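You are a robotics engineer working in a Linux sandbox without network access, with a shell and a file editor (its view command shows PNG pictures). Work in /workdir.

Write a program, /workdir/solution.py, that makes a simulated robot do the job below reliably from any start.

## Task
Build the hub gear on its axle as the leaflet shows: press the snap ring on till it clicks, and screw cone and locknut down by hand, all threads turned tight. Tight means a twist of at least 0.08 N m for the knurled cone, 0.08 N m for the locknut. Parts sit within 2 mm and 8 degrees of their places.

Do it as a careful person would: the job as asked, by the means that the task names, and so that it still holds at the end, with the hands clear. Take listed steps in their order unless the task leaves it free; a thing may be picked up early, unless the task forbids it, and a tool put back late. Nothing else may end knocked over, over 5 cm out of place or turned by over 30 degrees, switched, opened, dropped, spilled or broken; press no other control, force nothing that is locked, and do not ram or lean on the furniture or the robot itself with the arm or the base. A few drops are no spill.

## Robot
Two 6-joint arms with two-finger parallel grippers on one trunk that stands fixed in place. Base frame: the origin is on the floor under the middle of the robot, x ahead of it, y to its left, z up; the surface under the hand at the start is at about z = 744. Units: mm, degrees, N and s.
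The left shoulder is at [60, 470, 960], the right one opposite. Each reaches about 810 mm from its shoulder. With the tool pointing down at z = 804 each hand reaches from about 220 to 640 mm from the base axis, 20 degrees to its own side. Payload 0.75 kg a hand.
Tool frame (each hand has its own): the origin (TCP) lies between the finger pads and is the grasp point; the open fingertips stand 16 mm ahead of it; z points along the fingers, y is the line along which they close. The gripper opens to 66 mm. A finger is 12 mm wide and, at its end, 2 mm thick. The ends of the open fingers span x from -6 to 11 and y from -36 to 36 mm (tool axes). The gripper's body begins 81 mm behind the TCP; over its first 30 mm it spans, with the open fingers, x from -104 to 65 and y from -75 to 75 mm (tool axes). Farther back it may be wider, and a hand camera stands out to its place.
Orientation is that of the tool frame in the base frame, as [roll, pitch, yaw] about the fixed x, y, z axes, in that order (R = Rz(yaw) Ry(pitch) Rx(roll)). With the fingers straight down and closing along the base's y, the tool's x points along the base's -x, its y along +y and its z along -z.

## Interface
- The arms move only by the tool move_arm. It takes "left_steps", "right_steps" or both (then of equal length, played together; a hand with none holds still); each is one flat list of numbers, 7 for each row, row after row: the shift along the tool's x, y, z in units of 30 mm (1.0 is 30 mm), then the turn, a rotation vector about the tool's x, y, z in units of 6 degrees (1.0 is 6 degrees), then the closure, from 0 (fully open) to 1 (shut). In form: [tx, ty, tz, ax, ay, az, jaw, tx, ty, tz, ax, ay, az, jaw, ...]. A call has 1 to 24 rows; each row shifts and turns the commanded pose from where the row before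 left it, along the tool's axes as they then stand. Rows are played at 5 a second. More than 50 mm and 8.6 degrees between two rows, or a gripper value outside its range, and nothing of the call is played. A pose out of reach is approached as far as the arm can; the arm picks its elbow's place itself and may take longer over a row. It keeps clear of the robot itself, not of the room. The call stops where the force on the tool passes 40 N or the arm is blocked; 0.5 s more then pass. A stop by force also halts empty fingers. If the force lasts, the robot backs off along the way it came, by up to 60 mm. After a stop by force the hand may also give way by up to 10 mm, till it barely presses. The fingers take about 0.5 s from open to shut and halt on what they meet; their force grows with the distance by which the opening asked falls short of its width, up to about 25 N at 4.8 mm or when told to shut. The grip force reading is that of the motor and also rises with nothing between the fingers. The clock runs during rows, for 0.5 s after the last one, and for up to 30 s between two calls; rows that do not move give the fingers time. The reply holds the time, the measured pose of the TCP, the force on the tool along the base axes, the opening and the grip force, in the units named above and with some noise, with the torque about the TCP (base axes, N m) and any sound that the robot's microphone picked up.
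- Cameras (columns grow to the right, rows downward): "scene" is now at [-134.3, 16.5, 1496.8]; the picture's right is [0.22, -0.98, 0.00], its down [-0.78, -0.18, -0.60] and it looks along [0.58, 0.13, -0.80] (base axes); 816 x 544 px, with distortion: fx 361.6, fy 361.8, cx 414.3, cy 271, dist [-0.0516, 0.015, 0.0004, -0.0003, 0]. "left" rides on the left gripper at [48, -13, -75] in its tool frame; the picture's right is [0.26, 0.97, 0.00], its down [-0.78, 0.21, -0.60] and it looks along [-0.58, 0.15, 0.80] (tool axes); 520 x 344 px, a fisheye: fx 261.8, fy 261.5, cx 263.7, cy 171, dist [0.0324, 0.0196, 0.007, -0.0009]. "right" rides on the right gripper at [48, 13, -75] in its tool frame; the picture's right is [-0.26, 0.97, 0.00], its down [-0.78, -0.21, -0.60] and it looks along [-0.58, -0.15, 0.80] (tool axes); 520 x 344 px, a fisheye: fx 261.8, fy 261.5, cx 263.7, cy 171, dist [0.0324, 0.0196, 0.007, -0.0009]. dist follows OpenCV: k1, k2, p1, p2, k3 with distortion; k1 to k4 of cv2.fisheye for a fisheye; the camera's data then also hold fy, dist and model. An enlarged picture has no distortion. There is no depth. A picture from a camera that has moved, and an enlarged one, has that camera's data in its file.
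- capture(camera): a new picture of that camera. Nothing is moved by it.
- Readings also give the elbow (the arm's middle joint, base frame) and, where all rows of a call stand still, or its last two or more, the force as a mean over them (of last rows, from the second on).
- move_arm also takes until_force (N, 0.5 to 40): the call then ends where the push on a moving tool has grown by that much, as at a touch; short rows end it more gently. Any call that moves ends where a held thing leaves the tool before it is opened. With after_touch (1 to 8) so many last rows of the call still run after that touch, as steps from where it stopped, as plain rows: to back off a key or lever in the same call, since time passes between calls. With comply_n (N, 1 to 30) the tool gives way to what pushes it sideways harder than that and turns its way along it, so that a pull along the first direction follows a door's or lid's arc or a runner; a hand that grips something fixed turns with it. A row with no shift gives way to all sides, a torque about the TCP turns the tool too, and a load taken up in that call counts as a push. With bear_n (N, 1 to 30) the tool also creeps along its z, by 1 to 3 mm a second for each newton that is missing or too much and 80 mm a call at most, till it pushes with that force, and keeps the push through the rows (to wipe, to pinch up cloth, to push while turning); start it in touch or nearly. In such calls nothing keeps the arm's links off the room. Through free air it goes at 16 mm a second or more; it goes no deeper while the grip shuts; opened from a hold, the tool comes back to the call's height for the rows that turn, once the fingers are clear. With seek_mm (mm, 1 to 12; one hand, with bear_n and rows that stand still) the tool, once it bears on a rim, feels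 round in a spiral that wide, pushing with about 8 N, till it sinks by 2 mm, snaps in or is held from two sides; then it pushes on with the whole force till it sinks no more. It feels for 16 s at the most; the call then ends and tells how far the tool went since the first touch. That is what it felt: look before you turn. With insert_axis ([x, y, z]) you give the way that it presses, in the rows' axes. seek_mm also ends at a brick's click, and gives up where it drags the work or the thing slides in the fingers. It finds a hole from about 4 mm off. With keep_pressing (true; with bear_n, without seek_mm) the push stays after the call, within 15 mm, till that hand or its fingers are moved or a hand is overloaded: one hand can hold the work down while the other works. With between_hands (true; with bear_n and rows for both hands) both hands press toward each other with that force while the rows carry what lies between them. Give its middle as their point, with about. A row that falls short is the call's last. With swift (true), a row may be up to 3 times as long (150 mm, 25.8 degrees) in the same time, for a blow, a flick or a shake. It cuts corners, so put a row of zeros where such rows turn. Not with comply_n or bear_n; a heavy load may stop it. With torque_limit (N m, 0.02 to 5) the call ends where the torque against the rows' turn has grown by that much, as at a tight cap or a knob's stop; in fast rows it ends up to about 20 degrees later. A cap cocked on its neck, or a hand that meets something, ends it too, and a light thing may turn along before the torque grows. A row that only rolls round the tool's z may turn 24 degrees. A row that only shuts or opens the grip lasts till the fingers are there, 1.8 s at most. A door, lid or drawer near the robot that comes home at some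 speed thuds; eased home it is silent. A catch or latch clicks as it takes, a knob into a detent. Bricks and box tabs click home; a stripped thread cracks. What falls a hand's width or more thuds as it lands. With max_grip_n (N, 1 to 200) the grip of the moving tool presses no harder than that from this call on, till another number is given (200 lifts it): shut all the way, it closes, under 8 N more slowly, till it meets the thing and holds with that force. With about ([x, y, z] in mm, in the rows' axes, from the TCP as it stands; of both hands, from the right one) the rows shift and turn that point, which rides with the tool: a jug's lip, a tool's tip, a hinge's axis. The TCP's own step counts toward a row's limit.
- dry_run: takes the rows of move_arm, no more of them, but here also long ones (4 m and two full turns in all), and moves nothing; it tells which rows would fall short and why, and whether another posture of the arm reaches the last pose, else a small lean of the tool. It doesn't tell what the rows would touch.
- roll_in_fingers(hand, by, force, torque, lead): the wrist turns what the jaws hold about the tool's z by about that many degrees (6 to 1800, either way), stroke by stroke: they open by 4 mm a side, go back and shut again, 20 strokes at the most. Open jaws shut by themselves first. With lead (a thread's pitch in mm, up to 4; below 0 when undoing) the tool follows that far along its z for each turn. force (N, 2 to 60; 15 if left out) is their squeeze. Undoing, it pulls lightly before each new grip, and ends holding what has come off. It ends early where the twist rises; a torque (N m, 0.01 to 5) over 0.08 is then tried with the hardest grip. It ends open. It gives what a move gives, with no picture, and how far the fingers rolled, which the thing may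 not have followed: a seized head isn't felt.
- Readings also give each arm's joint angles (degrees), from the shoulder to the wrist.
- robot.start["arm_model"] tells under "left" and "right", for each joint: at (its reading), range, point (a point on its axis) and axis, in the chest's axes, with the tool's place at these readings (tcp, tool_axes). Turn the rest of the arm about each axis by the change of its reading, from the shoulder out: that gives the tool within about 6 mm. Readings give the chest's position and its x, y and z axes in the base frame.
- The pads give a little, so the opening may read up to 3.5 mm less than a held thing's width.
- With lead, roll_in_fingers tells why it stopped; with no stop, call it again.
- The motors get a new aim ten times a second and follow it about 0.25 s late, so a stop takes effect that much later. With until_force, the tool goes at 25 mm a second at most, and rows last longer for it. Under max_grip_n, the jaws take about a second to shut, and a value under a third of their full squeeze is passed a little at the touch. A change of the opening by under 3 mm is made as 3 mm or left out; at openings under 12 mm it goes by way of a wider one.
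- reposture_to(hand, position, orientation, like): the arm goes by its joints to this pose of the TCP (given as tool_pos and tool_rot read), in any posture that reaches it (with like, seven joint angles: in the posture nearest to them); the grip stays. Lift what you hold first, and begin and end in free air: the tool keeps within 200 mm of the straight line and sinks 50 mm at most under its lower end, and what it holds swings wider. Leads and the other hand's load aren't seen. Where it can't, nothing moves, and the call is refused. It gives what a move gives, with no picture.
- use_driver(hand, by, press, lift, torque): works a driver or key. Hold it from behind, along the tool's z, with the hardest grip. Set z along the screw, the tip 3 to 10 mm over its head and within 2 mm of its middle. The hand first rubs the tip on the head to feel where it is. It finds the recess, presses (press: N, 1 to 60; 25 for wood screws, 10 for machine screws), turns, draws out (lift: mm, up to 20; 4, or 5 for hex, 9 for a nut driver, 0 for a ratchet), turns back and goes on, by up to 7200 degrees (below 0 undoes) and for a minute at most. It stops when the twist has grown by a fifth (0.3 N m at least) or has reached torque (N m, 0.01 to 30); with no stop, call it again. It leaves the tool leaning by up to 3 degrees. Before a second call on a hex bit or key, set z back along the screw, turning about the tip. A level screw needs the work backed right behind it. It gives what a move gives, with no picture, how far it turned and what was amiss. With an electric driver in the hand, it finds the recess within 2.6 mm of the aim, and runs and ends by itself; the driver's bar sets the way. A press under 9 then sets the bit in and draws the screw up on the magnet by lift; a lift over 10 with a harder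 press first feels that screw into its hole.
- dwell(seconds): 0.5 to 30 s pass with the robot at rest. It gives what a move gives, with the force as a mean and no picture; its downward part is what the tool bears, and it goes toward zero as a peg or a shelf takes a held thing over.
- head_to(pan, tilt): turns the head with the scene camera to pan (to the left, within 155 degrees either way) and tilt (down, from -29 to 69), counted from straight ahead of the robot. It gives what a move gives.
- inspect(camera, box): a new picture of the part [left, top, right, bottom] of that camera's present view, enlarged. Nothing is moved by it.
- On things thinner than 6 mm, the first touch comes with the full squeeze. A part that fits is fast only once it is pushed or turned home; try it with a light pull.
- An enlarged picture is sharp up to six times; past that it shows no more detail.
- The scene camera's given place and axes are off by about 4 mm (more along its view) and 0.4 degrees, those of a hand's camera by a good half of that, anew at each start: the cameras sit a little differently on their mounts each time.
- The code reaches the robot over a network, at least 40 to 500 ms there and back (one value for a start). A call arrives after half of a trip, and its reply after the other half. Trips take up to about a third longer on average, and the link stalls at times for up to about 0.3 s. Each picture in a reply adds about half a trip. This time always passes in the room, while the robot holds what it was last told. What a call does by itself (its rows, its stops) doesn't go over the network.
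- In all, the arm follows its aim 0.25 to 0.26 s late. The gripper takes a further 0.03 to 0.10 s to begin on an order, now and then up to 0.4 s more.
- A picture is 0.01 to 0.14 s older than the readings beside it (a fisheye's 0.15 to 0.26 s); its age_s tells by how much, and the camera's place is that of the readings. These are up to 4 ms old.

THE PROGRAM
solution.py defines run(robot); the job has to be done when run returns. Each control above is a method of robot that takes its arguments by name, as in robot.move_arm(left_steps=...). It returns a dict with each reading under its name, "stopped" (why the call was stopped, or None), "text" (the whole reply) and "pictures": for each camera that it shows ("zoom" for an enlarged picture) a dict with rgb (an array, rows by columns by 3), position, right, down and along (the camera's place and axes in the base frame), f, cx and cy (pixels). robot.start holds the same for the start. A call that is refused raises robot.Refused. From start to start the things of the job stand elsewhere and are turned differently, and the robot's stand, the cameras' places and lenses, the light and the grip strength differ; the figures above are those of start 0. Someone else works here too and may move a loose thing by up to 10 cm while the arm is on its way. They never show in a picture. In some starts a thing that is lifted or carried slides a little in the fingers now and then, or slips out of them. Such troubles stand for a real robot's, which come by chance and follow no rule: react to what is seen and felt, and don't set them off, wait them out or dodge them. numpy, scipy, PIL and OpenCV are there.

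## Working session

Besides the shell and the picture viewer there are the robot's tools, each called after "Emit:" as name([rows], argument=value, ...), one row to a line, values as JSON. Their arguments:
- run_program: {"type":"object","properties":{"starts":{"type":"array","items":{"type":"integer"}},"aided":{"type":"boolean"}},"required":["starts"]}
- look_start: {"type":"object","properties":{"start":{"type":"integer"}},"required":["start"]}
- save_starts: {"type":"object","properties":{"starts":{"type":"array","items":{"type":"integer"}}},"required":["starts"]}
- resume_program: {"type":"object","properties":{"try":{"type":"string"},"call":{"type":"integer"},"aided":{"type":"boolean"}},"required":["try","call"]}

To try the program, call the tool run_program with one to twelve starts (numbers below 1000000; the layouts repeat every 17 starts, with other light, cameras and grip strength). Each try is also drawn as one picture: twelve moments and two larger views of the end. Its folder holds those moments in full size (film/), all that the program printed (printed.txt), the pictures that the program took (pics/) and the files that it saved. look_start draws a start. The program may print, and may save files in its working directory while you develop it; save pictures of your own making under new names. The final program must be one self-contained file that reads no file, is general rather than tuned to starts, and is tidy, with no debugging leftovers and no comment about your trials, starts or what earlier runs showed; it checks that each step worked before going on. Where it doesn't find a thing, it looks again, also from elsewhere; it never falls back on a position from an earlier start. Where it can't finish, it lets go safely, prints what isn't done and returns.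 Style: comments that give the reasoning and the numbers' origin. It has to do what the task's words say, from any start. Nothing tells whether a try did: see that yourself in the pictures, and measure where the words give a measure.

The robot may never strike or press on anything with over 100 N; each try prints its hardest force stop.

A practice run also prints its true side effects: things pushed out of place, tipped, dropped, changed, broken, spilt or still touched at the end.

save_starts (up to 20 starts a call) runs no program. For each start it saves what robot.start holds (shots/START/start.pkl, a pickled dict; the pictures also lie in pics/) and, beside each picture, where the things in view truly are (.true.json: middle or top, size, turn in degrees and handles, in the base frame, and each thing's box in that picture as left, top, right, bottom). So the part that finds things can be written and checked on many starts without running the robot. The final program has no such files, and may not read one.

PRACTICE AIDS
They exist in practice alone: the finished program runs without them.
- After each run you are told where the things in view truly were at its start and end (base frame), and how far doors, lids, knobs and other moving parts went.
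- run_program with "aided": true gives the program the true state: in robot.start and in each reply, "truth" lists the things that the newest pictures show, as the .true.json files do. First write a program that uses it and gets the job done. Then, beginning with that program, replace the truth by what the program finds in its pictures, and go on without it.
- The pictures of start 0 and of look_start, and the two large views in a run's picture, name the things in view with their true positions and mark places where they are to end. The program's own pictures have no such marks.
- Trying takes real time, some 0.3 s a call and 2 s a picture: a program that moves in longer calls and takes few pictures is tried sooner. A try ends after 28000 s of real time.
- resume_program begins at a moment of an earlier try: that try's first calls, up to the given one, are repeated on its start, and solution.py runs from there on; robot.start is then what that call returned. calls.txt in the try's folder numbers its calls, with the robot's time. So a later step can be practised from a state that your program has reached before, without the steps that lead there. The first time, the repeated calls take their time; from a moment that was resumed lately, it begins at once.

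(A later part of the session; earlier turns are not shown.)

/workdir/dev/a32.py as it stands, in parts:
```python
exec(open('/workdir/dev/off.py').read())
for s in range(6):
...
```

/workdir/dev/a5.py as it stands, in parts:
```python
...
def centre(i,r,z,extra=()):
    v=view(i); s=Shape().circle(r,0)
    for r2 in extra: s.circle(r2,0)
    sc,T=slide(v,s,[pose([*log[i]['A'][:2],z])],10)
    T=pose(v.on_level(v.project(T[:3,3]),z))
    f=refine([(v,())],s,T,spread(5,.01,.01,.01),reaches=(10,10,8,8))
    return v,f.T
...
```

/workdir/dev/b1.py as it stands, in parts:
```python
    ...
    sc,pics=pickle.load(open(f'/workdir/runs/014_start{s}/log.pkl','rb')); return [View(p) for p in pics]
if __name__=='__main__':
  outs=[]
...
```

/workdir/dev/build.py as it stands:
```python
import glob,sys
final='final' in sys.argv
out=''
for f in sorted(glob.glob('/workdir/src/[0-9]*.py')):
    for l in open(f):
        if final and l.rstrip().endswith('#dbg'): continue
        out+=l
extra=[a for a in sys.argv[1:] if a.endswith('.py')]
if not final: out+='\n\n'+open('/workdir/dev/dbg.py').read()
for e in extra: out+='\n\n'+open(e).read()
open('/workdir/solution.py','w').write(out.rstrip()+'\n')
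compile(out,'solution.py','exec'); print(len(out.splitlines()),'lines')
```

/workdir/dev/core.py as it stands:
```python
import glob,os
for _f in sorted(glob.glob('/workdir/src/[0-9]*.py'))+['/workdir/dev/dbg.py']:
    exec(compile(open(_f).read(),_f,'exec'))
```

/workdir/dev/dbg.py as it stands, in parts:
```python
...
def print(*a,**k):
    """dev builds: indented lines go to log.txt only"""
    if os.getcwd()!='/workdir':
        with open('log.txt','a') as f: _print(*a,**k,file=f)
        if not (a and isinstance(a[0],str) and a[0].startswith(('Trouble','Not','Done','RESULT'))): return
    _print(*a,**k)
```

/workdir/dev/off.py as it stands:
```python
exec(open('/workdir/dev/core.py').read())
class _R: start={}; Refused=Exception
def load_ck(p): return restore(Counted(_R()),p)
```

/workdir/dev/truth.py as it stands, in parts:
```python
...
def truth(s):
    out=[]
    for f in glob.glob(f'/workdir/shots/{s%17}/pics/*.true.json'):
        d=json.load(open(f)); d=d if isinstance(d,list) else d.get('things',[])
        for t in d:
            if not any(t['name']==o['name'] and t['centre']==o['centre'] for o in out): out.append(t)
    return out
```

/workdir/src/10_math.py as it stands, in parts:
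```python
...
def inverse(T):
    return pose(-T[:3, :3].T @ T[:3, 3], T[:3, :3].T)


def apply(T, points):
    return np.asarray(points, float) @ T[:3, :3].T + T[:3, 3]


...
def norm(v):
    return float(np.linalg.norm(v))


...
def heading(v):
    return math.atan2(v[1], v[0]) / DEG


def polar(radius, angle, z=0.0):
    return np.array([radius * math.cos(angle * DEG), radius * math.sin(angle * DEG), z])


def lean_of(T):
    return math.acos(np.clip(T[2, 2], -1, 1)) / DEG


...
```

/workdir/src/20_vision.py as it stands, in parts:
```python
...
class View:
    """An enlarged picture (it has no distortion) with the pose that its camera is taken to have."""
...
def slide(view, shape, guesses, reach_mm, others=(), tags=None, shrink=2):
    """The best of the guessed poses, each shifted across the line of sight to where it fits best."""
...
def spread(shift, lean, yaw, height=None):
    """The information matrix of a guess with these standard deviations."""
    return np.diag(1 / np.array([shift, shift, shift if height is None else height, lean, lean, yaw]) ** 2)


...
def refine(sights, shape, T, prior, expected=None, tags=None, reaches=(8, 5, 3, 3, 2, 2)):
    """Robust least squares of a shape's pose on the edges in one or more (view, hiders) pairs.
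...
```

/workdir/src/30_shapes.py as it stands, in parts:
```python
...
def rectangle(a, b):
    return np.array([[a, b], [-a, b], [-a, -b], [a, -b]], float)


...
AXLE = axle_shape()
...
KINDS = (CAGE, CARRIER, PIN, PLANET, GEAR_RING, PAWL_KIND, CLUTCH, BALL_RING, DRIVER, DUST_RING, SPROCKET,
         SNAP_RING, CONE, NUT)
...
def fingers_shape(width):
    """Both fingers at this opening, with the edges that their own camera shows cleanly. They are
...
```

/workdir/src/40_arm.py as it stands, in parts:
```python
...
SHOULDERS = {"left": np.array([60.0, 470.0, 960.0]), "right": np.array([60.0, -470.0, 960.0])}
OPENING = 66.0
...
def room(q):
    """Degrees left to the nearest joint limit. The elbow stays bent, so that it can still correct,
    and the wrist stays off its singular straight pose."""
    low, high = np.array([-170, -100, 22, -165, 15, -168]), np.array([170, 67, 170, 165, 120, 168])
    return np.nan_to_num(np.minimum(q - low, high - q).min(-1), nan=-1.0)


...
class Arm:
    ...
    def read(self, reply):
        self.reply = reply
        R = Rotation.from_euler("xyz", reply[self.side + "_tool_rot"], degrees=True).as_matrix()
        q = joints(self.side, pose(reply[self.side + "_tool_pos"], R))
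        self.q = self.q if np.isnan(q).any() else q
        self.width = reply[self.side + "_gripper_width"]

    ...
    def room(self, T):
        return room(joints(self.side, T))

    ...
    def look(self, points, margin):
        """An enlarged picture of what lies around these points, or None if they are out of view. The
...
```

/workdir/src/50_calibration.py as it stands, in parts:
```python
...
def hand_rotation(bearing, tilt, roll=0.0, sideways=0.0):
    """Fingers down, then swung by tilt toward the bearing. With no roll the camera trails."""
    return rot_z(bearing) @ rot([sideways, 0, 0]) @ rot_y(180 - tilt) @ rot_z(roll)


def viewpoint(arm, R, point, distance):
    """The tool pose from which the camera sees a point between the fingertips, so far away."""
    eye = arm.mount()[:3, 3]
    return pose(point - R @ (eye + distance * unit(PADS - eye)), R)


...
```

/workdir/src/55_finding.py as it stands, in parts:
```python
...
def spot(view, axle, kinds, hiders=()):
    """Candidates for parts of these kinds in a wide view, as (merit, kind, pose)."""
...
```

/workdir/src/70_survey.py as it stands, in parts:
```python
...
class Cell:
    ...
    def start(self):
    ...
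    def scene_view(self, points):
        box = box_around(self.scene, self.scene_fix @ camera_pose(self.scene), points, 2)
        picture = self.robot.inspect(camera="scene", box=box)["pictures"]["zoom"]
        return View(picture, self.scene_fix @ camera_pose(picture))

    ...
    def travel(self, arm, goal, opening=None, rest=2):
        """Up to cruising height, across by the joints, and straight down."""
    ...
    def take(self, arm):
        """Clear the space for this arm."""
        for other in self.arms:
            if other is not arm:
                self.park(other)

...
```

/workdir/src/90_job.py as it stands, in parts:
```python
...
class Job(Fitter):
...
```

View /workdir/m0.jpg

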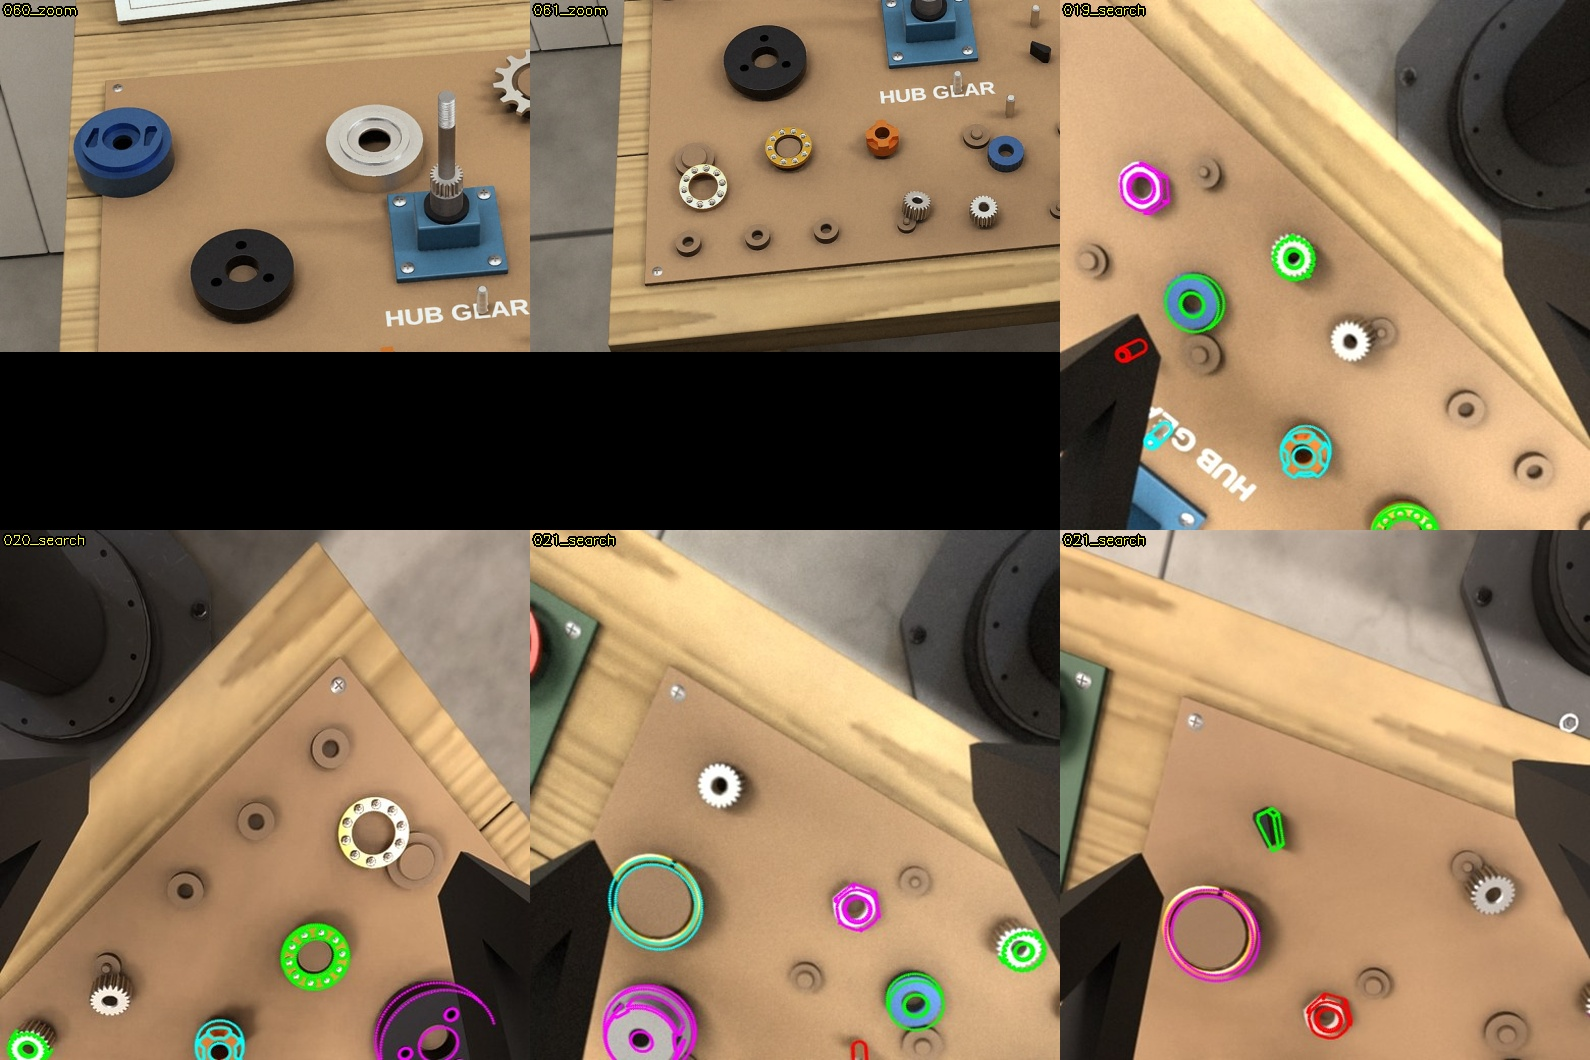

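```bash
cd /workdir && cat runs/029_start2/pics/060_zoom.json | head -c 700; echo; ls dev; ls -d runs/*/ck/00.pkl; grep -n "checkpoint 00" runs/029_start*/printed.txt
```

```text
{"position": [-129.6, -8.4, 1501.3], "right": [-0.1083, -0.9941, 0.0], "down": [-0.7605, 0.0828, -0.6441], "along": [0.6403, -0.0697, -0.765], "f": 2565.2, "cx": 684.4, "cy": 337.0, "age_s": 0.018}
__pycache__
a1.py
a2.py
a3.py
a31.py
a32.py
a4.py
a5.py
a6.py
a7.py
a8.py
b1.py
b2.py
b3.py
b4.py
b5.py
b6.py
b7.py
ba.py
basefits.pkl
basefits2.pkl
build.py
c1.py
c2.py
c3.py
c4.py
c5.py
c6.py
core.py
dbg.py
kin.py
mont.py
off.py
pio.py
plot.py
seq.py
sumry.py
truth.py
x1.py
x2.py
x3.py
x30.py
x31.py
x32.py
x33.py
x4.py
x5.py
x6.py
x7.py
x8.py
x9.py
runs/029_start0/ck/00.pkl
runs/029_start1/ck/00.pkl
runs/029_start2/ck/00.pkl
runs/029_start3/ck/00.pkl
runs/029_start7/ck/00.pkl
runs/029_start0/printed.txt:24:== checkpoint 00 call 47
runs/029_start1/printed.txt:24:== checkpoint 00 call 48
runs/029_start2/printed.txt:22:== checkpoint 00 call 79
runs/029_start3/printed.txt:23:== checkpoint 00 call 66
runs/029_start7/printed.txt:24:== checkpoint 00 call 60
```

```bash
cd /workdir && sed -i '/Q2.append/d' src/50_calibration.py && sed -i '/view.q2/d' src/40_arm.py && cat > dev/x34.py <<'EOF'
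def run(robot):
    class Spy:
        def __init__(s,r): s.r=r; s.start=r.start; s.truth={}; s.Refused=r.Refused
        def __getattr__(s,n):
            f=getattr(s.r,n)
            def g(**k):
                r=f(**k)
                for t in r.get('truth') or []:
                    s.truth[(t['name'],tuple(t['centre']))]=t
                return r
            return g
    robot=Spy(robot)
    job=Job(robot); job.survey=lambda:0
    job.start(); bench=job.bench; out=[]
    def keep(view,kind,h=None): out.append((kind,dict(f=view.f,cx=view.centre[0],cy=view.centre[1],rgb=view.rgb.astype(np.uint8)),view.camera,h))
    self=job
    view = self.scene_view(apply(bench.axle, [[x, y, z] for x, y in rectangle(50, 50) for z in (0, 110)]))
    keep(view,'stand')
    _, T = slide(view, AXLE, [bench.axle], 25, (), shrink=1)
    T = refine([(view, ())], AXLE, T, spread(8, 0.3, 0.6, 5), bench.axle, reaches=(3, 2, 2)).T
    self.scene_fix = bench.axle @ inverse(T) @ self.scene_fix
    for x, y in rectangle(85, 105):
        keep(self.scene_view(apply(bench.axle, [[x - 20 + a, y + b, 5] for a, b in rectangle(122, 142)])),'head')
    for x, y in [(x, y) for y in (130,0, -130) for x in (-150, -20, 100)]:
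        point = apply(bench.axle, [x, y, 0])
        arm = min(self.arms, key=lambda a: norm(point - SHOULDERS[a.side]))
        self.take(arm)
        bearing = heading(point - SHOULDERS[arm.side])
        poses = (viewpoint(arm, hand_rotation(bearing, tilt), point, 250) for tilt in range(-20, 45, 5))
        self.travel(arm, next(T for T in poses if arm.room(T) > 2), OPENING)
        keep(arm.look([point + polar(105, a) for a in range(0, 360, 45)], 1),'hand',arm.tool)
    pickle.dump((bench.axle,out,list(robot.truth.values())),open('views.pkl','wb'))
    print('RESULT',len(robot.truth),bench.axle[:3,3])
EOF
python3 dev/build.py dev/x34.py
```

```text
1914 lines
```

Emit:
run_program(starts=[17,18,19,20,21,22,23,24,25], aided=true)

```text
start 17: the program ran to its end; ended at 153 s after 93 calls; force stops 0; side effects: none; picture: runs/034_start17/film.png
truly, at the start (base frame, mm): ball cage middle [253.0, 239.0, 747.0], turned -91.0 degrees; ball cage middle [238.0, 179.0, 747.0], turned -112.0 degrees; planet carrier middle [360.0, 188.0, 753.0], turned -90.0 degrees; planet pin middle [277.0, -48.0, 754.0], turned -105.0 degrees; planet gear middle [222.0, 102.0, 753.0], turned -90.0 degrees; planet pin middle [360.0, -78.0, 754.0], turned -37.0 degrees; planet gear middle [238.0, 68.0, 749.0], turned -84.0 degrees; planet pin middle [361.0, 133.0, 754.0], turned 157.0 degrees; planet gear middle [236.0, -52.0, 749.0], turned -104.0 degrees; gear ring middle [452.0, 230.0, 755.0], turned -98.0 degrees; pawl middle [327.0, 36.0, 750.0], turned 143.0 degrees; pawl middle [331.0, -78.0, 750.0], turned -73.0 degrees; bronze clutch middle [286.0, 95.0, 752.0], turned -105.0 degrees; ball ring middle [477.0, 79.0, 753.0], turned -89.0 degrees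; sprocket driver middle [369.0, -22.0, 755.0], turned -86.0 degrees; dust ring middle [442.0, -95.0, 753.0], turned -90.0 degrees
truly, at the end (base frame, mm): ball cage middle [253.0, 239.0, 747.0], turned -91.0 degrees; ball cage middle [238.0, 179.0, 747.0], turned -112.0 degrees; planet carrier middle [360.0, 188.0, 753.0], turned -90.0 degrees; planet pin middle [277.0, -48.0, 754.0], turned -105.0 degrees; planet gear middle [222.0, 102.0, 753.0], turned -90.0 degrees; planet pin middle [360.0, -78.0, 754.0], turned -37.0 degrees; planet gear middle [238.0, 68.0, 749.0], turned -84.0 degrees; planet gear middle [236.0, -52.0, 749.0], turned -104.0 degrees; gear ring middle [452.0, 230.0, 755.0], turned -98.0 degrees; pawl middle [327.0, 36.0, 750.0], turned 143.0 degrees; pawl middle [331.0, -78.0, 750.0], turned -73.0 degrees; bronze clutch middle [286.0, 95.0, 752.0], turned -105.0 degrees; ball ring middle [477.0, 79.0, 753.0], turned -89.0 degrees; sprocket driver middle [369.0, -22.0, 755.0], turned -86.0 degrees; dust ring middle [442.0, -95.0, 753.0], turned -90.0 degrees; three-lug sprocket middle [488.0, 0.0, 755.0], turned -90.0 degrees
RESULT 16 [383.98  69.21 745.49]

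start 18: the program ran to its end; ended at 161 s after 94 calls; force stops 0; side effects: none; picture: runs/034_start18/film.png
truly, at the start (base frame, mm): ball cage middle [335.0, 138.0, 753.0], turned -87.0 degrees; ball cage middle [335.0, 75.0, 753.0], turned -90.0 degrees; planet carrier middle [410.0, 88.0, 753.0], turned -90.0 degrees; planet pin middle [479.0, 157.0, 754.0], turned 43.0 degrees; planet gear middle [304.0, 32.0, 749.0], turned -57.0 degrees; planet pin middle [309.0, -132.0, 754.0], turned -1.0 degrees; planet gear middle [322.0, -64.0, 749.0], turned -83.0 degrees; planet pin middle [359.0, -75.0, 754.0], turned 149.0 degrees; planet gear middle [286.0, -57.0, 749.0], turned -100.0 degrees; gear ring middle [533.0, 95.0, 755.0], turned -89.0 degrees; pawl middle [286.0, -167.0, 750.0], turned -98.0 degrees; pawl middle [430.0, -207.0, 750.0], turned -100.0 degrees; bronze clutch middle [374.0, 15.0, 750.0], turned -105.0 degrees; ball ring middle [526.0, 16.0, 753.0], turned 100.0 degrees; sprocket driver middle [426.0, -158.0, 755.0], turned -89.0 degrees; dust ring middle [492.0, -195.0, 753.0], turned -90.0 degrees
truly, at the end (base frame, mm): ball cage middle [335.0, 138.0, 753.0], turned -87.0 degrees; ball cage middle [335.0, 75.0, 753.0], turned -90.0 degrees; planet carrier middle [410.0, 88.0, 753.0], turned -90.0 degrees; planet gear middle [304.0, 32.0, 749.0], turned -57.0 degrees; planet pin middle [309.0, -132.0, 754.0], turned -1.0 degrees; planet gear middle [322.0, -64.0, 749.0], turned -83.0 degrees; planet pin middle [359.0, -75.0, 754.0], turned 149.0 degrees; planet gear middle [286.0, -57.0, 749.0], turned -100.0 degrees; gear ring middle [533.0, 95.0, 755.0], turned -89.0 degrees; pawl middle [286.0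, -167.0, 750.0], turned -98.0 degrees; pawl middle [430.0, -207.0, 750.0], turned -100.0 degrees; bronze clutch middle [374.0, 15.0, 750.0], turned -105.0 degrees; ball ring middle [526.0, 16.0, 753.0], turned 100.0 degrees; sprocket driver middle [426.0, -158.0, 755.0], turned -89.0 degrees; dust ring middle [492.0, -195.0, 753.0], turned -90.0 degrees; three-lug sprocket middle [538.0, -100.0, 755.0], turned -90.0 degrees
RESULT 16 [430.4  -31.91 745.19]

start 19: the program ran to its end; ended at 169 s after 96 calls; force stops 0; side effects: none; picture: runs/034_start19/film.png
truly, at the start (base frame, mm): ball cage middle [362.0, 82.0, 750.0], turned -82.0 degrees; ball cage middle [385.0, 25.0, 753.0], turned -90.0 degrees; planet carrier middle [460.0, 38.0, 753.0], turned -90.0 degrees; planet pin middle [402.0, -127.0, 754.0], turned -14.0 degrees; planet gear middle [332.0, -55.0, 751.0], turned -113.0 degrees; planet pin middle [426.0, -94.0, 754.0], turned -158.0 degrees; planet gear middle [322.0, -98.0, 753.0], turned -90.0 degrees; planet gear middle [328.0, -238.0, 749.0], turned -94.0 degrees; gear ring middle [561.0, 106.0, 755.0], turned 176.0 degrees; pawl middle [449.0, -155.0, 750.0], turned 59.0 degrees; bronze clutch middle [385.0, -38.0, 754.0], turned -90.0 degrees; ball ring middle [548.0, -44.0, 753.0], turned -87.0 degrees; sprocket driver middle [442.0, -216.0, 755.0], turned -90.0 degrees; dust ring middle [542.0, -245.0, 753.0], turned -90.0 degrees; three-lug sprocket middle [588.0, -150.0, 755.0], turned -90.0 degrees; snap ring middle [385.0, -240.0, 755.0], turned -90.0 degrees
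truly, at the end (base frame, mm): ball cage middle [362.0, 82.0, 750.0], turned -82.0 degrees; ball cage middle [385.0, 25.0, 753.0], turned -90.0 degrees; planet carrier middle [460.0, 38.0, 753.0], turned -90.0 degrees; planet pin middle [402.0, -127.0, 754.0], turned -14.0 degrees; planet gear middle [332.0, -55.0, 751.0], turned -113.0 degrees; planet pin middle [426.0, -94.0, 754.0], turned -158.0 degrees; planet gear middle [322.0, -98.0, 753.0], turned -90.0 degrees; planet pin middle [479.0, -157.0, 754.0], turned 69.0 degrees; planet gear middle [328.0, -238.0, 749.0], turned -94.0 degrees; gear ring middle [561.0, 106.0, 755.0], turned 176.0 degrees; pawl middle [516.0, -181.0, 750.0], turned 172.0 degrees; pawl middle [449.0, -155.0, 750.0], turned 59.0 degrees; bronze clutch middle [385.0, -38.0, 754.0], turned -90.0 degrees; ball ring middle [548.0, -44.0, 753.0], turned -87.0 degrees; sprocket driver middle [442.0, -216.0, 755.0], turned -90.0 degrees; dust ring middle [542.0, -245.0, 753.0], turned -90.0 degrees
RESULT 18 [479.93 -79.13 745.31]

start 20: the program ran to its end; ended at 167 s after 93 calls; force stops 0; side effects: none; picture: runs/034_start20/film.png
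truly, at the start (base frame, mm): ball cage middle [435.0, 38.0, 753.0], turned -90.0 degrees; ball cage middle [435.0, -25.0, 753.0], turned -90.0 degrees; planet carrier middle [510.0, -12.0, 753.0], turned -90.0 degrees; planet pin middle [527.0, 37.0, 754.0], turned 54.0 degrees; planet gear middle [381.0, -60.0, 749.0], turned -104.0 degrees; planet gear middle [405.0, -120.0, 749.0], turned -87.0 degrees; planet pin middle [513.0, -278.0, 754.0], turned 53.0 degrees; planet gear middle [377.0, -186.0, 751.0], turned -97.0 degrees; gear ring middle [617.0, 31.0, 755.0], turned -104.0 degrees; pawl middle [384.0, -280.0, 750.0], turned 45.0 degrees; bronze clutch middle [450.0, -74.0, 750.0], turned -101.0 degrees; ball ring middle [638.0, -114.0, 753.0], turned -115.0 degrees; sprocket driver middle [511.0, -221.0, 755.0], turned -54.0 degrees; dust ring middle [592.0, -295.0, 753.0], turned -90.0 degrees; three-lug sprocket middle [638.0, -200.0, 755.0], turned -90.0 degrees; snap ring middle [435.0, -290.0, 755.0], turned -90.0 degrees
truly, at the end (base frame, mm): ball cage middle [435.0, 38.0, 753.0], turned -90.0 degrees; ball cage middle [435.0, -25.0, 753.0], turned -90.0 degrees; planet carrier middle [510.0, -12.0, 753.0], turned -90.0 degrees; planet pin middle [527.0, 37.0, 754.0], turned 54.0 degrees; planet gear middle [381.0, -60.0, 749.0], turned -104.0 degrees; planet gear middle [405.0, -120.0, 749.0], turned -87.0 degrees; planet pin middle [513.0, -278.0, 754.0], turned 53.0 degrees; planet gear middle [377.0, -186.0, 751.0], turned -97.0 degrees; gear ring middle [617.0, 31.0, 755.0], turned -104.0 degrees; pawl middle [559.0, -74.0, 750.0], turned -154.0 degrees; pawl middle [384.0, -280.0, 750.0], turned 45.0 degrees; bronze clutch middle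 [450.0, -74.0, 750.0], turned -101.0 degrees; ball ring middle [638.0, -114.0, 753.0], turned -115.0 degrees; sprocket driver middle [511.0, -221.0, 755.0], turned -54.0 degrees; dust ring middle [592.0, -295.0, 753.0], turned -90.0 degrees; three-lug sprocket middle [638.0, -200.0, 755.0], turned -90.0 degrees
RESULT 18 [ 535.59 -134.28  744.78]

start 21: the program ran to its end; ended at 178 s after 92 calls; force stops 0; side effects: none; picture: runs/034_start21/film.png
truly, at the start (base frame, mm): ball cage middle [285.0, 138.0, 753.0], turned -90.0 degrees; ball cage middle [285.0, 75.0, 753.0], turned -90.0 degrees; planet carrier middle [360.0, 88.0, 753.0], turned -90.0 degrees; planet pin middle [274.0, -106.0, 754.0], turned -51.0 degrees; planet gear middle [235.0, 68.0, 749.0], turned -74.0 degrees; planet gear middle [233.0, 24.0, 749.0], turned -72.0 degrees; planet gear middle [242.0, -82.0, 749.0], turned -93.0 degrees; gear ring middle [448.0, 133.0, 755.0], turned -90.0 degrees; pawl middle [206.0, -183.0, 750.0], turned 19.0 degrees; pawl middle [350.0, -168.0, 750.0], turned 55.0 degrees; bronze clutch middle [325.0, 29.0, 750.0], turned -76.0 degrees; ball ring middle [451.0, -10.0, 753.0], turned -103.0 degrees; sprocket driver middle [401.0, -125.0, 755.0], turned -73.0 degrees; dust ring middle [442.0, -195.0, 753.0], turned -90.0 degrees; three-lug sprocket middle [488.0, -100.0, 755.0], turned -90.0 degrees; snap ring middle [285.0, -190.0, 755.0], turned -90.0 degrees
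truly, at the end (base frame, mm): ball cage middle [285.0, 138.0, 753.0], turned -90.0 degrees; ball cage middle [285.0, 75.0, 753.0], turned -90.0 degrees; planet carrier middle [360.0, 88.0, 753.0], turned -90.0 degrees; planet pin middle [274.0, -106.0, 754.0], turned -51.0 degrees; planet gear middle [235.0, 68.0, 749.0], turned -74.0 degrees; planet gear middle [233.0, 24.0, 749.0], turned -72.0 degrees; planet gear middle [242.0, -82.0, 749.0], turned -93.0 degrees; gear ring middle [448.0, 133.0, 755.0], turned -90.0 degrees; pawl middle [206.0, -183.0, 750.0], turned 19.0 degrees; pawl middle [350.0, -168.0, 750.0], turned 55.0 degrees; bronze clutch middle [325.0, 29.0, 750.0], turned -76.0 degrees; ball ring middle [451.0, -10.0, 753.0], turned -103.0 degrees; sprocket driver middle [401.0, -125.0, 755.0], turned -73.0 degrees; dust ring middle [442.0, -195.0, 753.0], turned -90.0 degrees; three-lug sprocket middle [488.0, -100.0, 755.0], turned -90.0 degrees; snap ring middle [285.0, -190.0, 755.0], turned -90.0 degrees
RESULT 18 [384.89 -29.81 745.61]

start 22: the program ran to its end; ended at 150 s after 97 calls; force stops 0; side effects: none; picture: runs/034_start22/film.png
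truly, at the start (base frame, mm): ball cage middle [385.0, 88.0, 753.0], turned -90.0 degrees; ball cage middle [341.0, 27.0, 747.0], turned -87.0 degrees; planet carrier middle [460.0, 37.0, 753.0], turned -97.0 degrees; planet gear middle [323.0, -36.0, 751.0], turned -94.0 degrees; planet pin middle [424.0, -147.0, 754.0], turned -28.0 degrees; planet gear middle [345.0, -183.0, 749.0], turned -96.0 degrees; planet pin middle [450.0, 90.0, 754.0], turned -145.0 degrees; planet gear middle [322.0, -148.0, 753.0], turned -90.0 degrees; gear ring middle [541.0, 84.0, 755.0], turned -99.0 degrees; pawl middle [477.0, -233.0, 750.0], turned 79.0 degrees; bronze clutch middle [377.0, -20.0, 752.0], turned -86.0 degrees; ball ring middle [587.0, -9.0, 753.0], turned 23.0 degrees; sprocket driver middle [477.0, -159.0, 755.0], turned -102.0 degrees; dust ring middle [542.0, -245.0, 753.0], turned -90.0 degrees; three-lug sprocket middle [588.0, -150.0, 755.0], turned -90.0 degrees; snap ring middle [385.0, -240.0, 755.0], turned -90.0 degrees
truly, at the end (base frame, mm): ball cage middle [385.0, 88.0, 753.0], turned -90.0 degrees; ball cage middle [341.0, 27.0, 747.0], turned -87.0 degrees; planet carrier middle [460.0, 37.0, 753.0], turned -97.0 degrees; planet pin middle [624.0, 67.0, 754.0], turned -34.0 degrees; planet gear middle [323.0, -36.0, 751.0], turned -94.0 degrees; planet pin middle [424.0, -147.0, 754.0], turned -28.0 degrees; planet gear middle [345.0, -183.0, 749.0], turned -96.0 degrees; planet pin middle [450.0, 90.0, 754.0], turned -145.0 degrees; planet gear middle [322.0, -148.0, 753.0], turned -90.0 degrees; gear ring middle [541.0, 84.0, 755.0], turned -99.0 degrees; pawl middle [477.0, -233.0, 750.0], turned 79.0 degrees; pawl middle [536.0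, -148.0, 750.0], turned -147.0 degrees; bronze clutch middle [377.0, -20.0, 752.0], turned -86.0 degrees; ball ring middle [587.0, -9.0, 753.0], turned 23.0 degrees; sprocket driver middle [477.0, -159.0, 755.0], turned -102.0 degrees; dust ring middle [542.0, -245.0, 753.0], turned -90.0 degrees
RESULT 18 [486.23 -74.76 745.52]

start 23: the program ran to its end; ended at 172 s after 93 calls; force stops 0; side effects: none; picture: runs/034_start23/film.png
truly, at the start (base frame, mm): ball cage middle [335.0, 238.0, 753.0], turned -90.0 degrees; ball cage middle [335.0, 175.0, 753.0], turned -90.0 degrees; planet carrier middle [410.0, 188.0, 753.0], turned -90.0 degrees; planet pin middle [383.0, 237.0, 754.0], turned -141.0 degrees; planet gear middle [292.0, 143.0, 749.0], turned -97.0 degrees; planet pin middle [346.0, 110.0, 754.0], turned -50.0 degrees; planet gear middle [346.0, 80.0, 749.0], turned -100.0 degrees; planet pin middle [353.0, 140.0, 754.0], turned 60.0 degrees; planet gear middle [287.0, -60.0, 749.0], turned -90.0 degrees; gear ring middle [503.0, 240.0, 755.0], turned -95.0 degrees; pawl middle [390.0, 127.0, 750.0], turned 110.0 degrees; pawl middle [553.0, -64.0, 750.0], turned -74.0 degrees; bronze clutch middle [430.0, -6.0, 750.0], turned -86.0 degrees; ball ring middle [516.0, 133.0, 753.0], turned 62.0 degrees; sprocket driver middle [402.0, -78.0, 755.0], turned -86.0 degrees; dust ring middle [492.0, -95.0, 753.0], turned -90.0 degrees
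truly, at the end (base frame, mm): ball cage middle [335.0, 238.0, 753.0], turned -90.0 degrees; ball cage middle [335.0, 175.0, 753.0], turned -90.0 degrees; planet carrier middle [410.0, 188.0, 753.0], turned -90.0 degrees; planet pin middle [383.0, 237.0, 754.0], turned -141.0 degrees; planet gear middle [292.0, 143.0, 749.0], turned -97.0 degrees; planet pin middle [346.0, 110.0, 754.0], turned -50.0 degrees; planet gear middle [346.0, 80.0, 749.0], turned -100.0 degrees; planet pin middle [353.0, 140.0, 754.0], turned 60.0 degrees; planet gear middle [287.0, -60.0, 749.0], turned -90.0 degrees; gear ring middle [503.0, 240.0, 755.0], turned -95.0 degrees; pawl middle [390.0, 127.0, 750.0], turned 110.0 degrees; pawl middle [553.0, -64.0, 750.0], turned -74.0 degrees; bronze clutch middle [430.0, -6.0, 750.0], turned -86.0 degrees; ball ring middle [516.0, 133.0, 753.0], turned 62.0 degrees; sprocket driver middle [402.0, -78.0, 755.0], turned -86.0 degrees; dust ring middle [492.0, -95.0, 753.0], turned -90.0 degrees
RESULT 16 [429.22  68.3  745.72]

start 24: the program ran to its end; ended at 160 s after 96 calls; force stops 0; side effects: none; picture: runs/034_start24/film.png
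truly, at the start (base frame, mm): ball cage middle [385.0, 138.0, 753.0], turned -90.0 degrees; ball cage middle [385.0, 75.0, 753.0], turned -90.0 degrees; planet carrier middle [460.0, 88.0, 753.0], turned -90.0 degrees; planet gear middle [342.0, 50.0, 749.0], turned -68.0 degrees; planet gear middle [418.0, 18.0, 749.0], turned -90.0 degrees; planet pin middle [491.0, 135.0, 754.0], turned -18.0 degrees; planet gear middle [326.0, -34.0, 749.0], turned -85.0 degrees; gear ring middle [555.0, 123.0, 755.0], turned -95.0 degrees; pawl middle [339.0, -179.0, 750.0], turned 70.0 degrees; pawl middle [535.0, -82.0, 750.0], turned 155.0 degrees; bronze clutch middle [365.0, -4.0, 750.0], turned -106.0 degrees; ball ring middle [595.0, 17.0, 753.0], turned -113.0 degrees; sprocket driver middle [457.0, -177.0, 755.0], turned -87.0 degrees; dust ring middle [542.0, -195.0, 753.0], turned -90.0 degrees; three-lug sprocket middle [588.0, -100.0, 755.0], turned -90.0 degrees; snap ring middle [385.0, -190.0, 755.0], turned -90.0 degrees
truly, at the end (base frame, mm): ball cage middle [385.0, 138.0, 753.0], turned -90.0 degrees; ball cage middle [385.0, 75.0, 753.0], turned -90.0 degrees; planet carrier middle [460.0, 88.0, 753.0], turned -90.0 degrees; planet pin middle [508.0, -108.0, 754.0], turned 88.0 degrees; planet gear middle [342.0, 50.0, 749.0], turned -68.0 degrees; planet pin middle [499.0, 30.0, 754.0], turned -149.0 degrees; planet gear middle [418.0, 18.0, 749.0], turned -90.0 degrees; planet gear middle [326.0, -34.0, 749.0], turned -85.0 degrees; gear ring middle [555.0, 123.0, 755.0], turned -95.0 degrees; pawl middle [339.0, -179.0, 750.0], turned 70.0 degrees; bronze clutch middle [365.0, -4.0, 750.0], turned -106.0 degrees; ball ring middle [595.0,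 17.0, 753.0], turned -113.0 degrees; sprocket driver middle [457.0, -177.0, 755.0], turned -87.0 degrees; dust ring middle [542.0, -195.0, 753.0], turned -90.0 degrees; three-lug sprocket middle [588.0, -100.0, 755.0], turned -90.0 degrees; snap ring middle [385.0, -190.0, 755.0], turned -90.0 degrees
RESULT 18 [480.97 -26.82 745.05]

start 25: the program ran to its end; ended at 144 s after 95 calls; force stops 0; side effects: none; picture: runs/034_start25/film.png
truly, at the start (base frame, mm): ball cage middle [335.0, 38.0, 753.0], turned -90.0 degrees; ball cage middle [286.0, -44.0, 751.0], turned -86.0 degrees; planet carrier middle [410.0, -12.0, 753.0], turned -90.0 degrees; planet pin middle [344.0, -11.0, 754.0], turned -8.0 degrees; planet gear middle [294.0, -113.0, 749.0], turned -64.0 degrees; planet pin middle [413.0, -60.0, 754.0], turned 21.0 degrees; planet gear middle [367.0, -114.0, 749.0], turned -74.0 degrees; planet gear middle [399.0, -209.0, 749.0], turned -73.0 degrees; gear ring middle [489.0, 18.0, 755.0], turned -164.0 degrees; pawl middle [477.0, -96.0, 750.0], turned 160.0 degrees; pawl middle [485.0, -179.0, 750.0], turned -99.0 degrees; bronze clutch middle [332.0, -69.0, 752.0], turned -79.0 degrees; ball ring middle [536.0, -79.0, 753.0], turned -91.0 degrees; sprocket driver middle [418.0, -275.0, 755.0], turned -72.0 degrees; dust ring middle [492.0, -295.0, 753.0], turned -90.0 degrees; three-lug sprocket middle [538.0, -200.0, 755.0], turned -90.0 degrees
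truly, at the end (base frame, mm): ball cage middle [335.0, 38.0, 753.0], turned -90.0 degrees; ball cage middle [286.0, -44.0, 751.0], turned -86.0 degrees; planet carrier middle [410.0, -12.0, 753.0], turned -90.0 degrees; planet pin middle [344.0, -11.0, 754.0], turned -8.0 degrees; planet gear middle [294.0, -113.0, 749.0], turned -64.0 degrees; planet pin middle [413.0, -60.0, 754.0], turned 21.0 degrees; planet gear middle [367.0, -114.0, 749.0], turned -74.0 degrees; planet gear middle [399.0, -209.0, 749.0], turned -73.0 degrees; gear ring middle [489.0, 18.0, 755.0], turned -164.0 degrees; pawl middle [477.0, -96.0, 750.0], turned 160.0 degrees; pawl middle [485.0, -179.0, 750.0], turned -99.0 degrees; bronze clutch middle [332.0, -69.0, 752.0], turned -79.0 degrees; ball ring middle [536.0, -79.0, 753.0], turned -91.0 degrees; sprocket driver middle [418.0, -275.0, 755.0], turned -72.0 degrees; dust ring middle [492.0, -295.0, 753.0], turned -90.0 degrees; three-lug sprocket middle [538.0, -200.0, 755.0], turned -90.0 degrees
RESULT 17 [ 426.74 -130.89  745.23]
```

```bash
cd /workdir && cat > dev/f1.py <<'EOF'
exec(open('/workdir/dev/off.py').read())
import sys,glob,time
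from multiprocessing import Pool
def load(d):
    axle,out,truth=pickle.load(open(d+'/views.pkl','rb'))
    car=[t for t in truth if t['name']=='dust ring'][0]['centre']; ta=np.array([car[0]-59,car[1]+165,744])
    T={}
    for t in truth: T.setdefault((t['name'],tuple(np.round(np.array(t['centre'])/6))),(t['name'],np.array(t['centre'])-ta,t['tilt']))
    return axle,out,list(T.values())
def one(d):
    axle,out,truth=load(d); res=[]
    for i,(kind,pic,cam,tool) in enumerate(out):
        if kind=='stand' or (kind=='hand' and 'hand' not in sys.argv): continue
        view=View(pic,cam); hid=[(AXLE,axle,1)]+([(fingers_shape(66),tool,2)] if kind=='hand' else [])
        t0=time.time()
        for merit,k,T in spot(view,axle,KINDS,hid):
            mid=apply(inverse(axle)@T,[0,0,k.height/2])
            m=[(norm(mid[:2]-c[:2]),j) for j,(n,c,t) in enumerate(truth) if n==k.name]
            e,j=min(m) if m else (999,-1)
            other=min((norm(mid[:2]-c[:2]),n) for n,c,t in truth)
            res.append((kind,i,k.name,merit,mid,lean_of(T),e,j,other,time.time()-t0))
    return d,truth,res
if __name__=='__main__':
    R=Pool(2).map(one,sorted(glob.glob('/workdir/runs/*/views.pkl'.replace('/views.pkl','_start*/'))and [os.path.dirname(p) for p in glob.glob('/workdir/runs/*/views.pkl')]))
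    pickle.dump(R,open('/workdir/dev/f1.pkl','wb'))
    for mode in ('head','hand'):
      for k in KINDS:
        good=[];bad=[];dz=[]
        for d,truth,res in R:
            rs=[r for r in res if r[0]==mode and r[2]==k.name]
            if not any(r[0]==mode for r in res): continue
            ts=[j for j,t in enumerate(truth) if t[0]==k.name]
            for j in ts:
                c=[r for r in rs if r[7]==j and r[6]<7]
                b=max(c,key=lambda r:r[3]) if c else None
                good.append((b[3] if b else 0,d[-2:],truth[j][2]))
                if b: dz.append(abs(b[4][2]-truth[j][1][2]))
            if len(ts)>=k.count: bad+=[(r[3],d[-2:],tuple(r[4][:2].round().astype(int).tolist()),r[8][1][-6:] if r[8][0]<20 else '') for r in rs if r[6]>=7]
        if good: print(mode,k.name[-10:],len(good),'low',*[f'{g[0]:.2f}@{g[1]}'+('L' if g[2] else '') for g in sorted(good)[:4]],f'dz {max(dz):.1f}','| false',*[f'{b[0]:.2f}@{b[1]}{b[2]}{b[3]}' for b in sorted(bad)[::-1][:3]])
    print('time',np.mean([r[-1] for d,t,res in R for r in res]))
EOF
time python3 dev/f1.py hand
```

```text
head ball cage 18 low 0.00@19L 0.88@25L 0.95@22 1.00@17 dz 1.9 | false
head et carrier 9 low 1.20@18 1.21@20 1.23@22 1.23@24 dz 0.3 | false 0.60@20(62, -167)t ring 0.59@23(62, -167)t ring 0.59@19(62, -167)t ring
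head planet pin 27 low 0.93@17 1.04@20 1.04@18 1.06@21 dz 0.0 | false 0.93@23(-93, 9)t gear 0.93@23(-93, 9)t gear 0.93@20(-158, 69)t gear
head lanet gear 27 low 0.61@19L 0.68@20L 0.68@19 0.71@23 dz 4.0 | false 0.52@24(-75, -95) 0.50@18(-97, -72) 0.49@23(-129, -85)
head gear ring 9 low 1.15@18 1.16@17 1.16@20 1.16@21 dz 0.4 | false 0.38@17(-5, 5) 0.37@25(-3, 4) 0.36@23(-3, 6)
head pawl 18 low 0.00@21 1.07@17 1.08@23 1.10@20 dz 0.5 | false 0.77@23(-14, 89) 0.73@25(45, 169) 0.70@17(51, 177)
head nze clutch 9 low 0.99@18 0.99@22L 1.02@17L 1.02@19 dz 1.8 | false 0.35@18(-69, 40)clutch 0.31@23(-10, -76)clutch 0.30@18(-60, 37)clutch
head ball ring 9 low 1.05@20 1.07@24 1.09@19 1.09@22 dz 0.2 | false 0.50@25(102, -69)rocket 0.49@17(103, -70) 0.49@25(103, -69)rocket
head ket driver 9 low 1.07@22 1.08@20 1.09@17 1.10@24 dz 0.2 | false 0.55@19(-131, 160)l cage 0.47@25(47, 236) 0.46@23(89, 56)l ring
head dust ring 9 low 1.16@18 1.19@20 1.19@17 1.20@23 dz 0.4 | false 0.52@17(-23, 116)arrier 0.47@23(-21, 114)arrier 0.47@20(-12, 119)arrier
head g sprocket 6 low 0.00@20 0.00@22 0.00@24 1.19@19 dz 0.3 | false 1.17@22(114, -72)rocket 1.16@25(114, -72)rocket 1.16@24(114, -71)rocket
head snap ring 5 low 1.23@21 1.24@20 1.25@22 1.25@19 dz 0.1 | false
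hand ball cage 18 low 0.98@25L 0.99@19L 0.99@21 1.00@25 dz 1.9 | false 0.34@21(-96, -159)p ring 0.30@21(-56, 57)clutch 0.29@17(-97, -160)
hand et carrier 9 low 1.19@25 1.23@21 1.24@18 1.24@20 dz 3.5 | false 0.86@24(175, 205) 0.79@19(71, 186)r ring 0.64@17(60, -162)t ring
hand planet pin 27 low 0.69@19 0.86@17 0.88@25 0.93@20 dz 0.0 | false 1.21@24(-13, -147)driver 1.09@18(39, -248) 1.04@23(-86, 10)t gear
hand lanet gear 27 low 0.67@25 0.68@19 0.69@22 0.69@18 dz 2.6 | false 0.96@24(136, -73) 0.65@18(-59, -11) 0.58@18(-93, -71)
hand gear ring 9 low 1.00@21 1.04@23 1.04@17 1.07@22 dz 1.2 | false 0.46@18(-1, -4) 0.44@19(-1, -3) 0.44@21(1, -3)
hand pawl 18 low 0.87@21 0.95@17 0.95@18 0.98@21 dz 0.6 | false 0.98@24(-14, -152)driver 0.79@25(185, -192) 0.75@19(66, 162)
hand nze clutch 9 low 0.98@18 1.01@21 1.03@23 1.04@19 dz 1.2 | false
hand ball ring 9 low 1.06@19 1.07@20 1.08@17 1.08@21 dz 0.8 | false 0.55@17(102, -74) 0.54@19(-40, -137)driver 0.52@17(105, -68)
hand ket driver 9 low 1.05@17 1.13@18 1.15@24 1.16@19 dz 1.0 | false 0.56@19(75, 44)l ring 0.56@17(102, 6)l ring 0.53@23(-30, -133)driver
hand dust ring 9 low 0.98@21 1.05@17 1.06@18 1.15@22 dz 0.5 | false 0.70@19(-25, 118)arrier 0.68@21(-24, 118)arrier 0.62@21(63, 161)r ring
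hand g sprocket 6 low 1.20@24 1.21@19 1.21@20 1.21@22 dz 1.2 | false 0.40@24(121, 39)l ring 0.39@22(112, 64)l ring 0.39@21(79, 22)l ring
hand snap ring 5 low 1.16@21 1.22@22 1.23@20 1.24@19 dz 0.4 | false
time 2.4781864510301985
real	2m34.813s
user	4m20.803s
sys	0m0.825s
```

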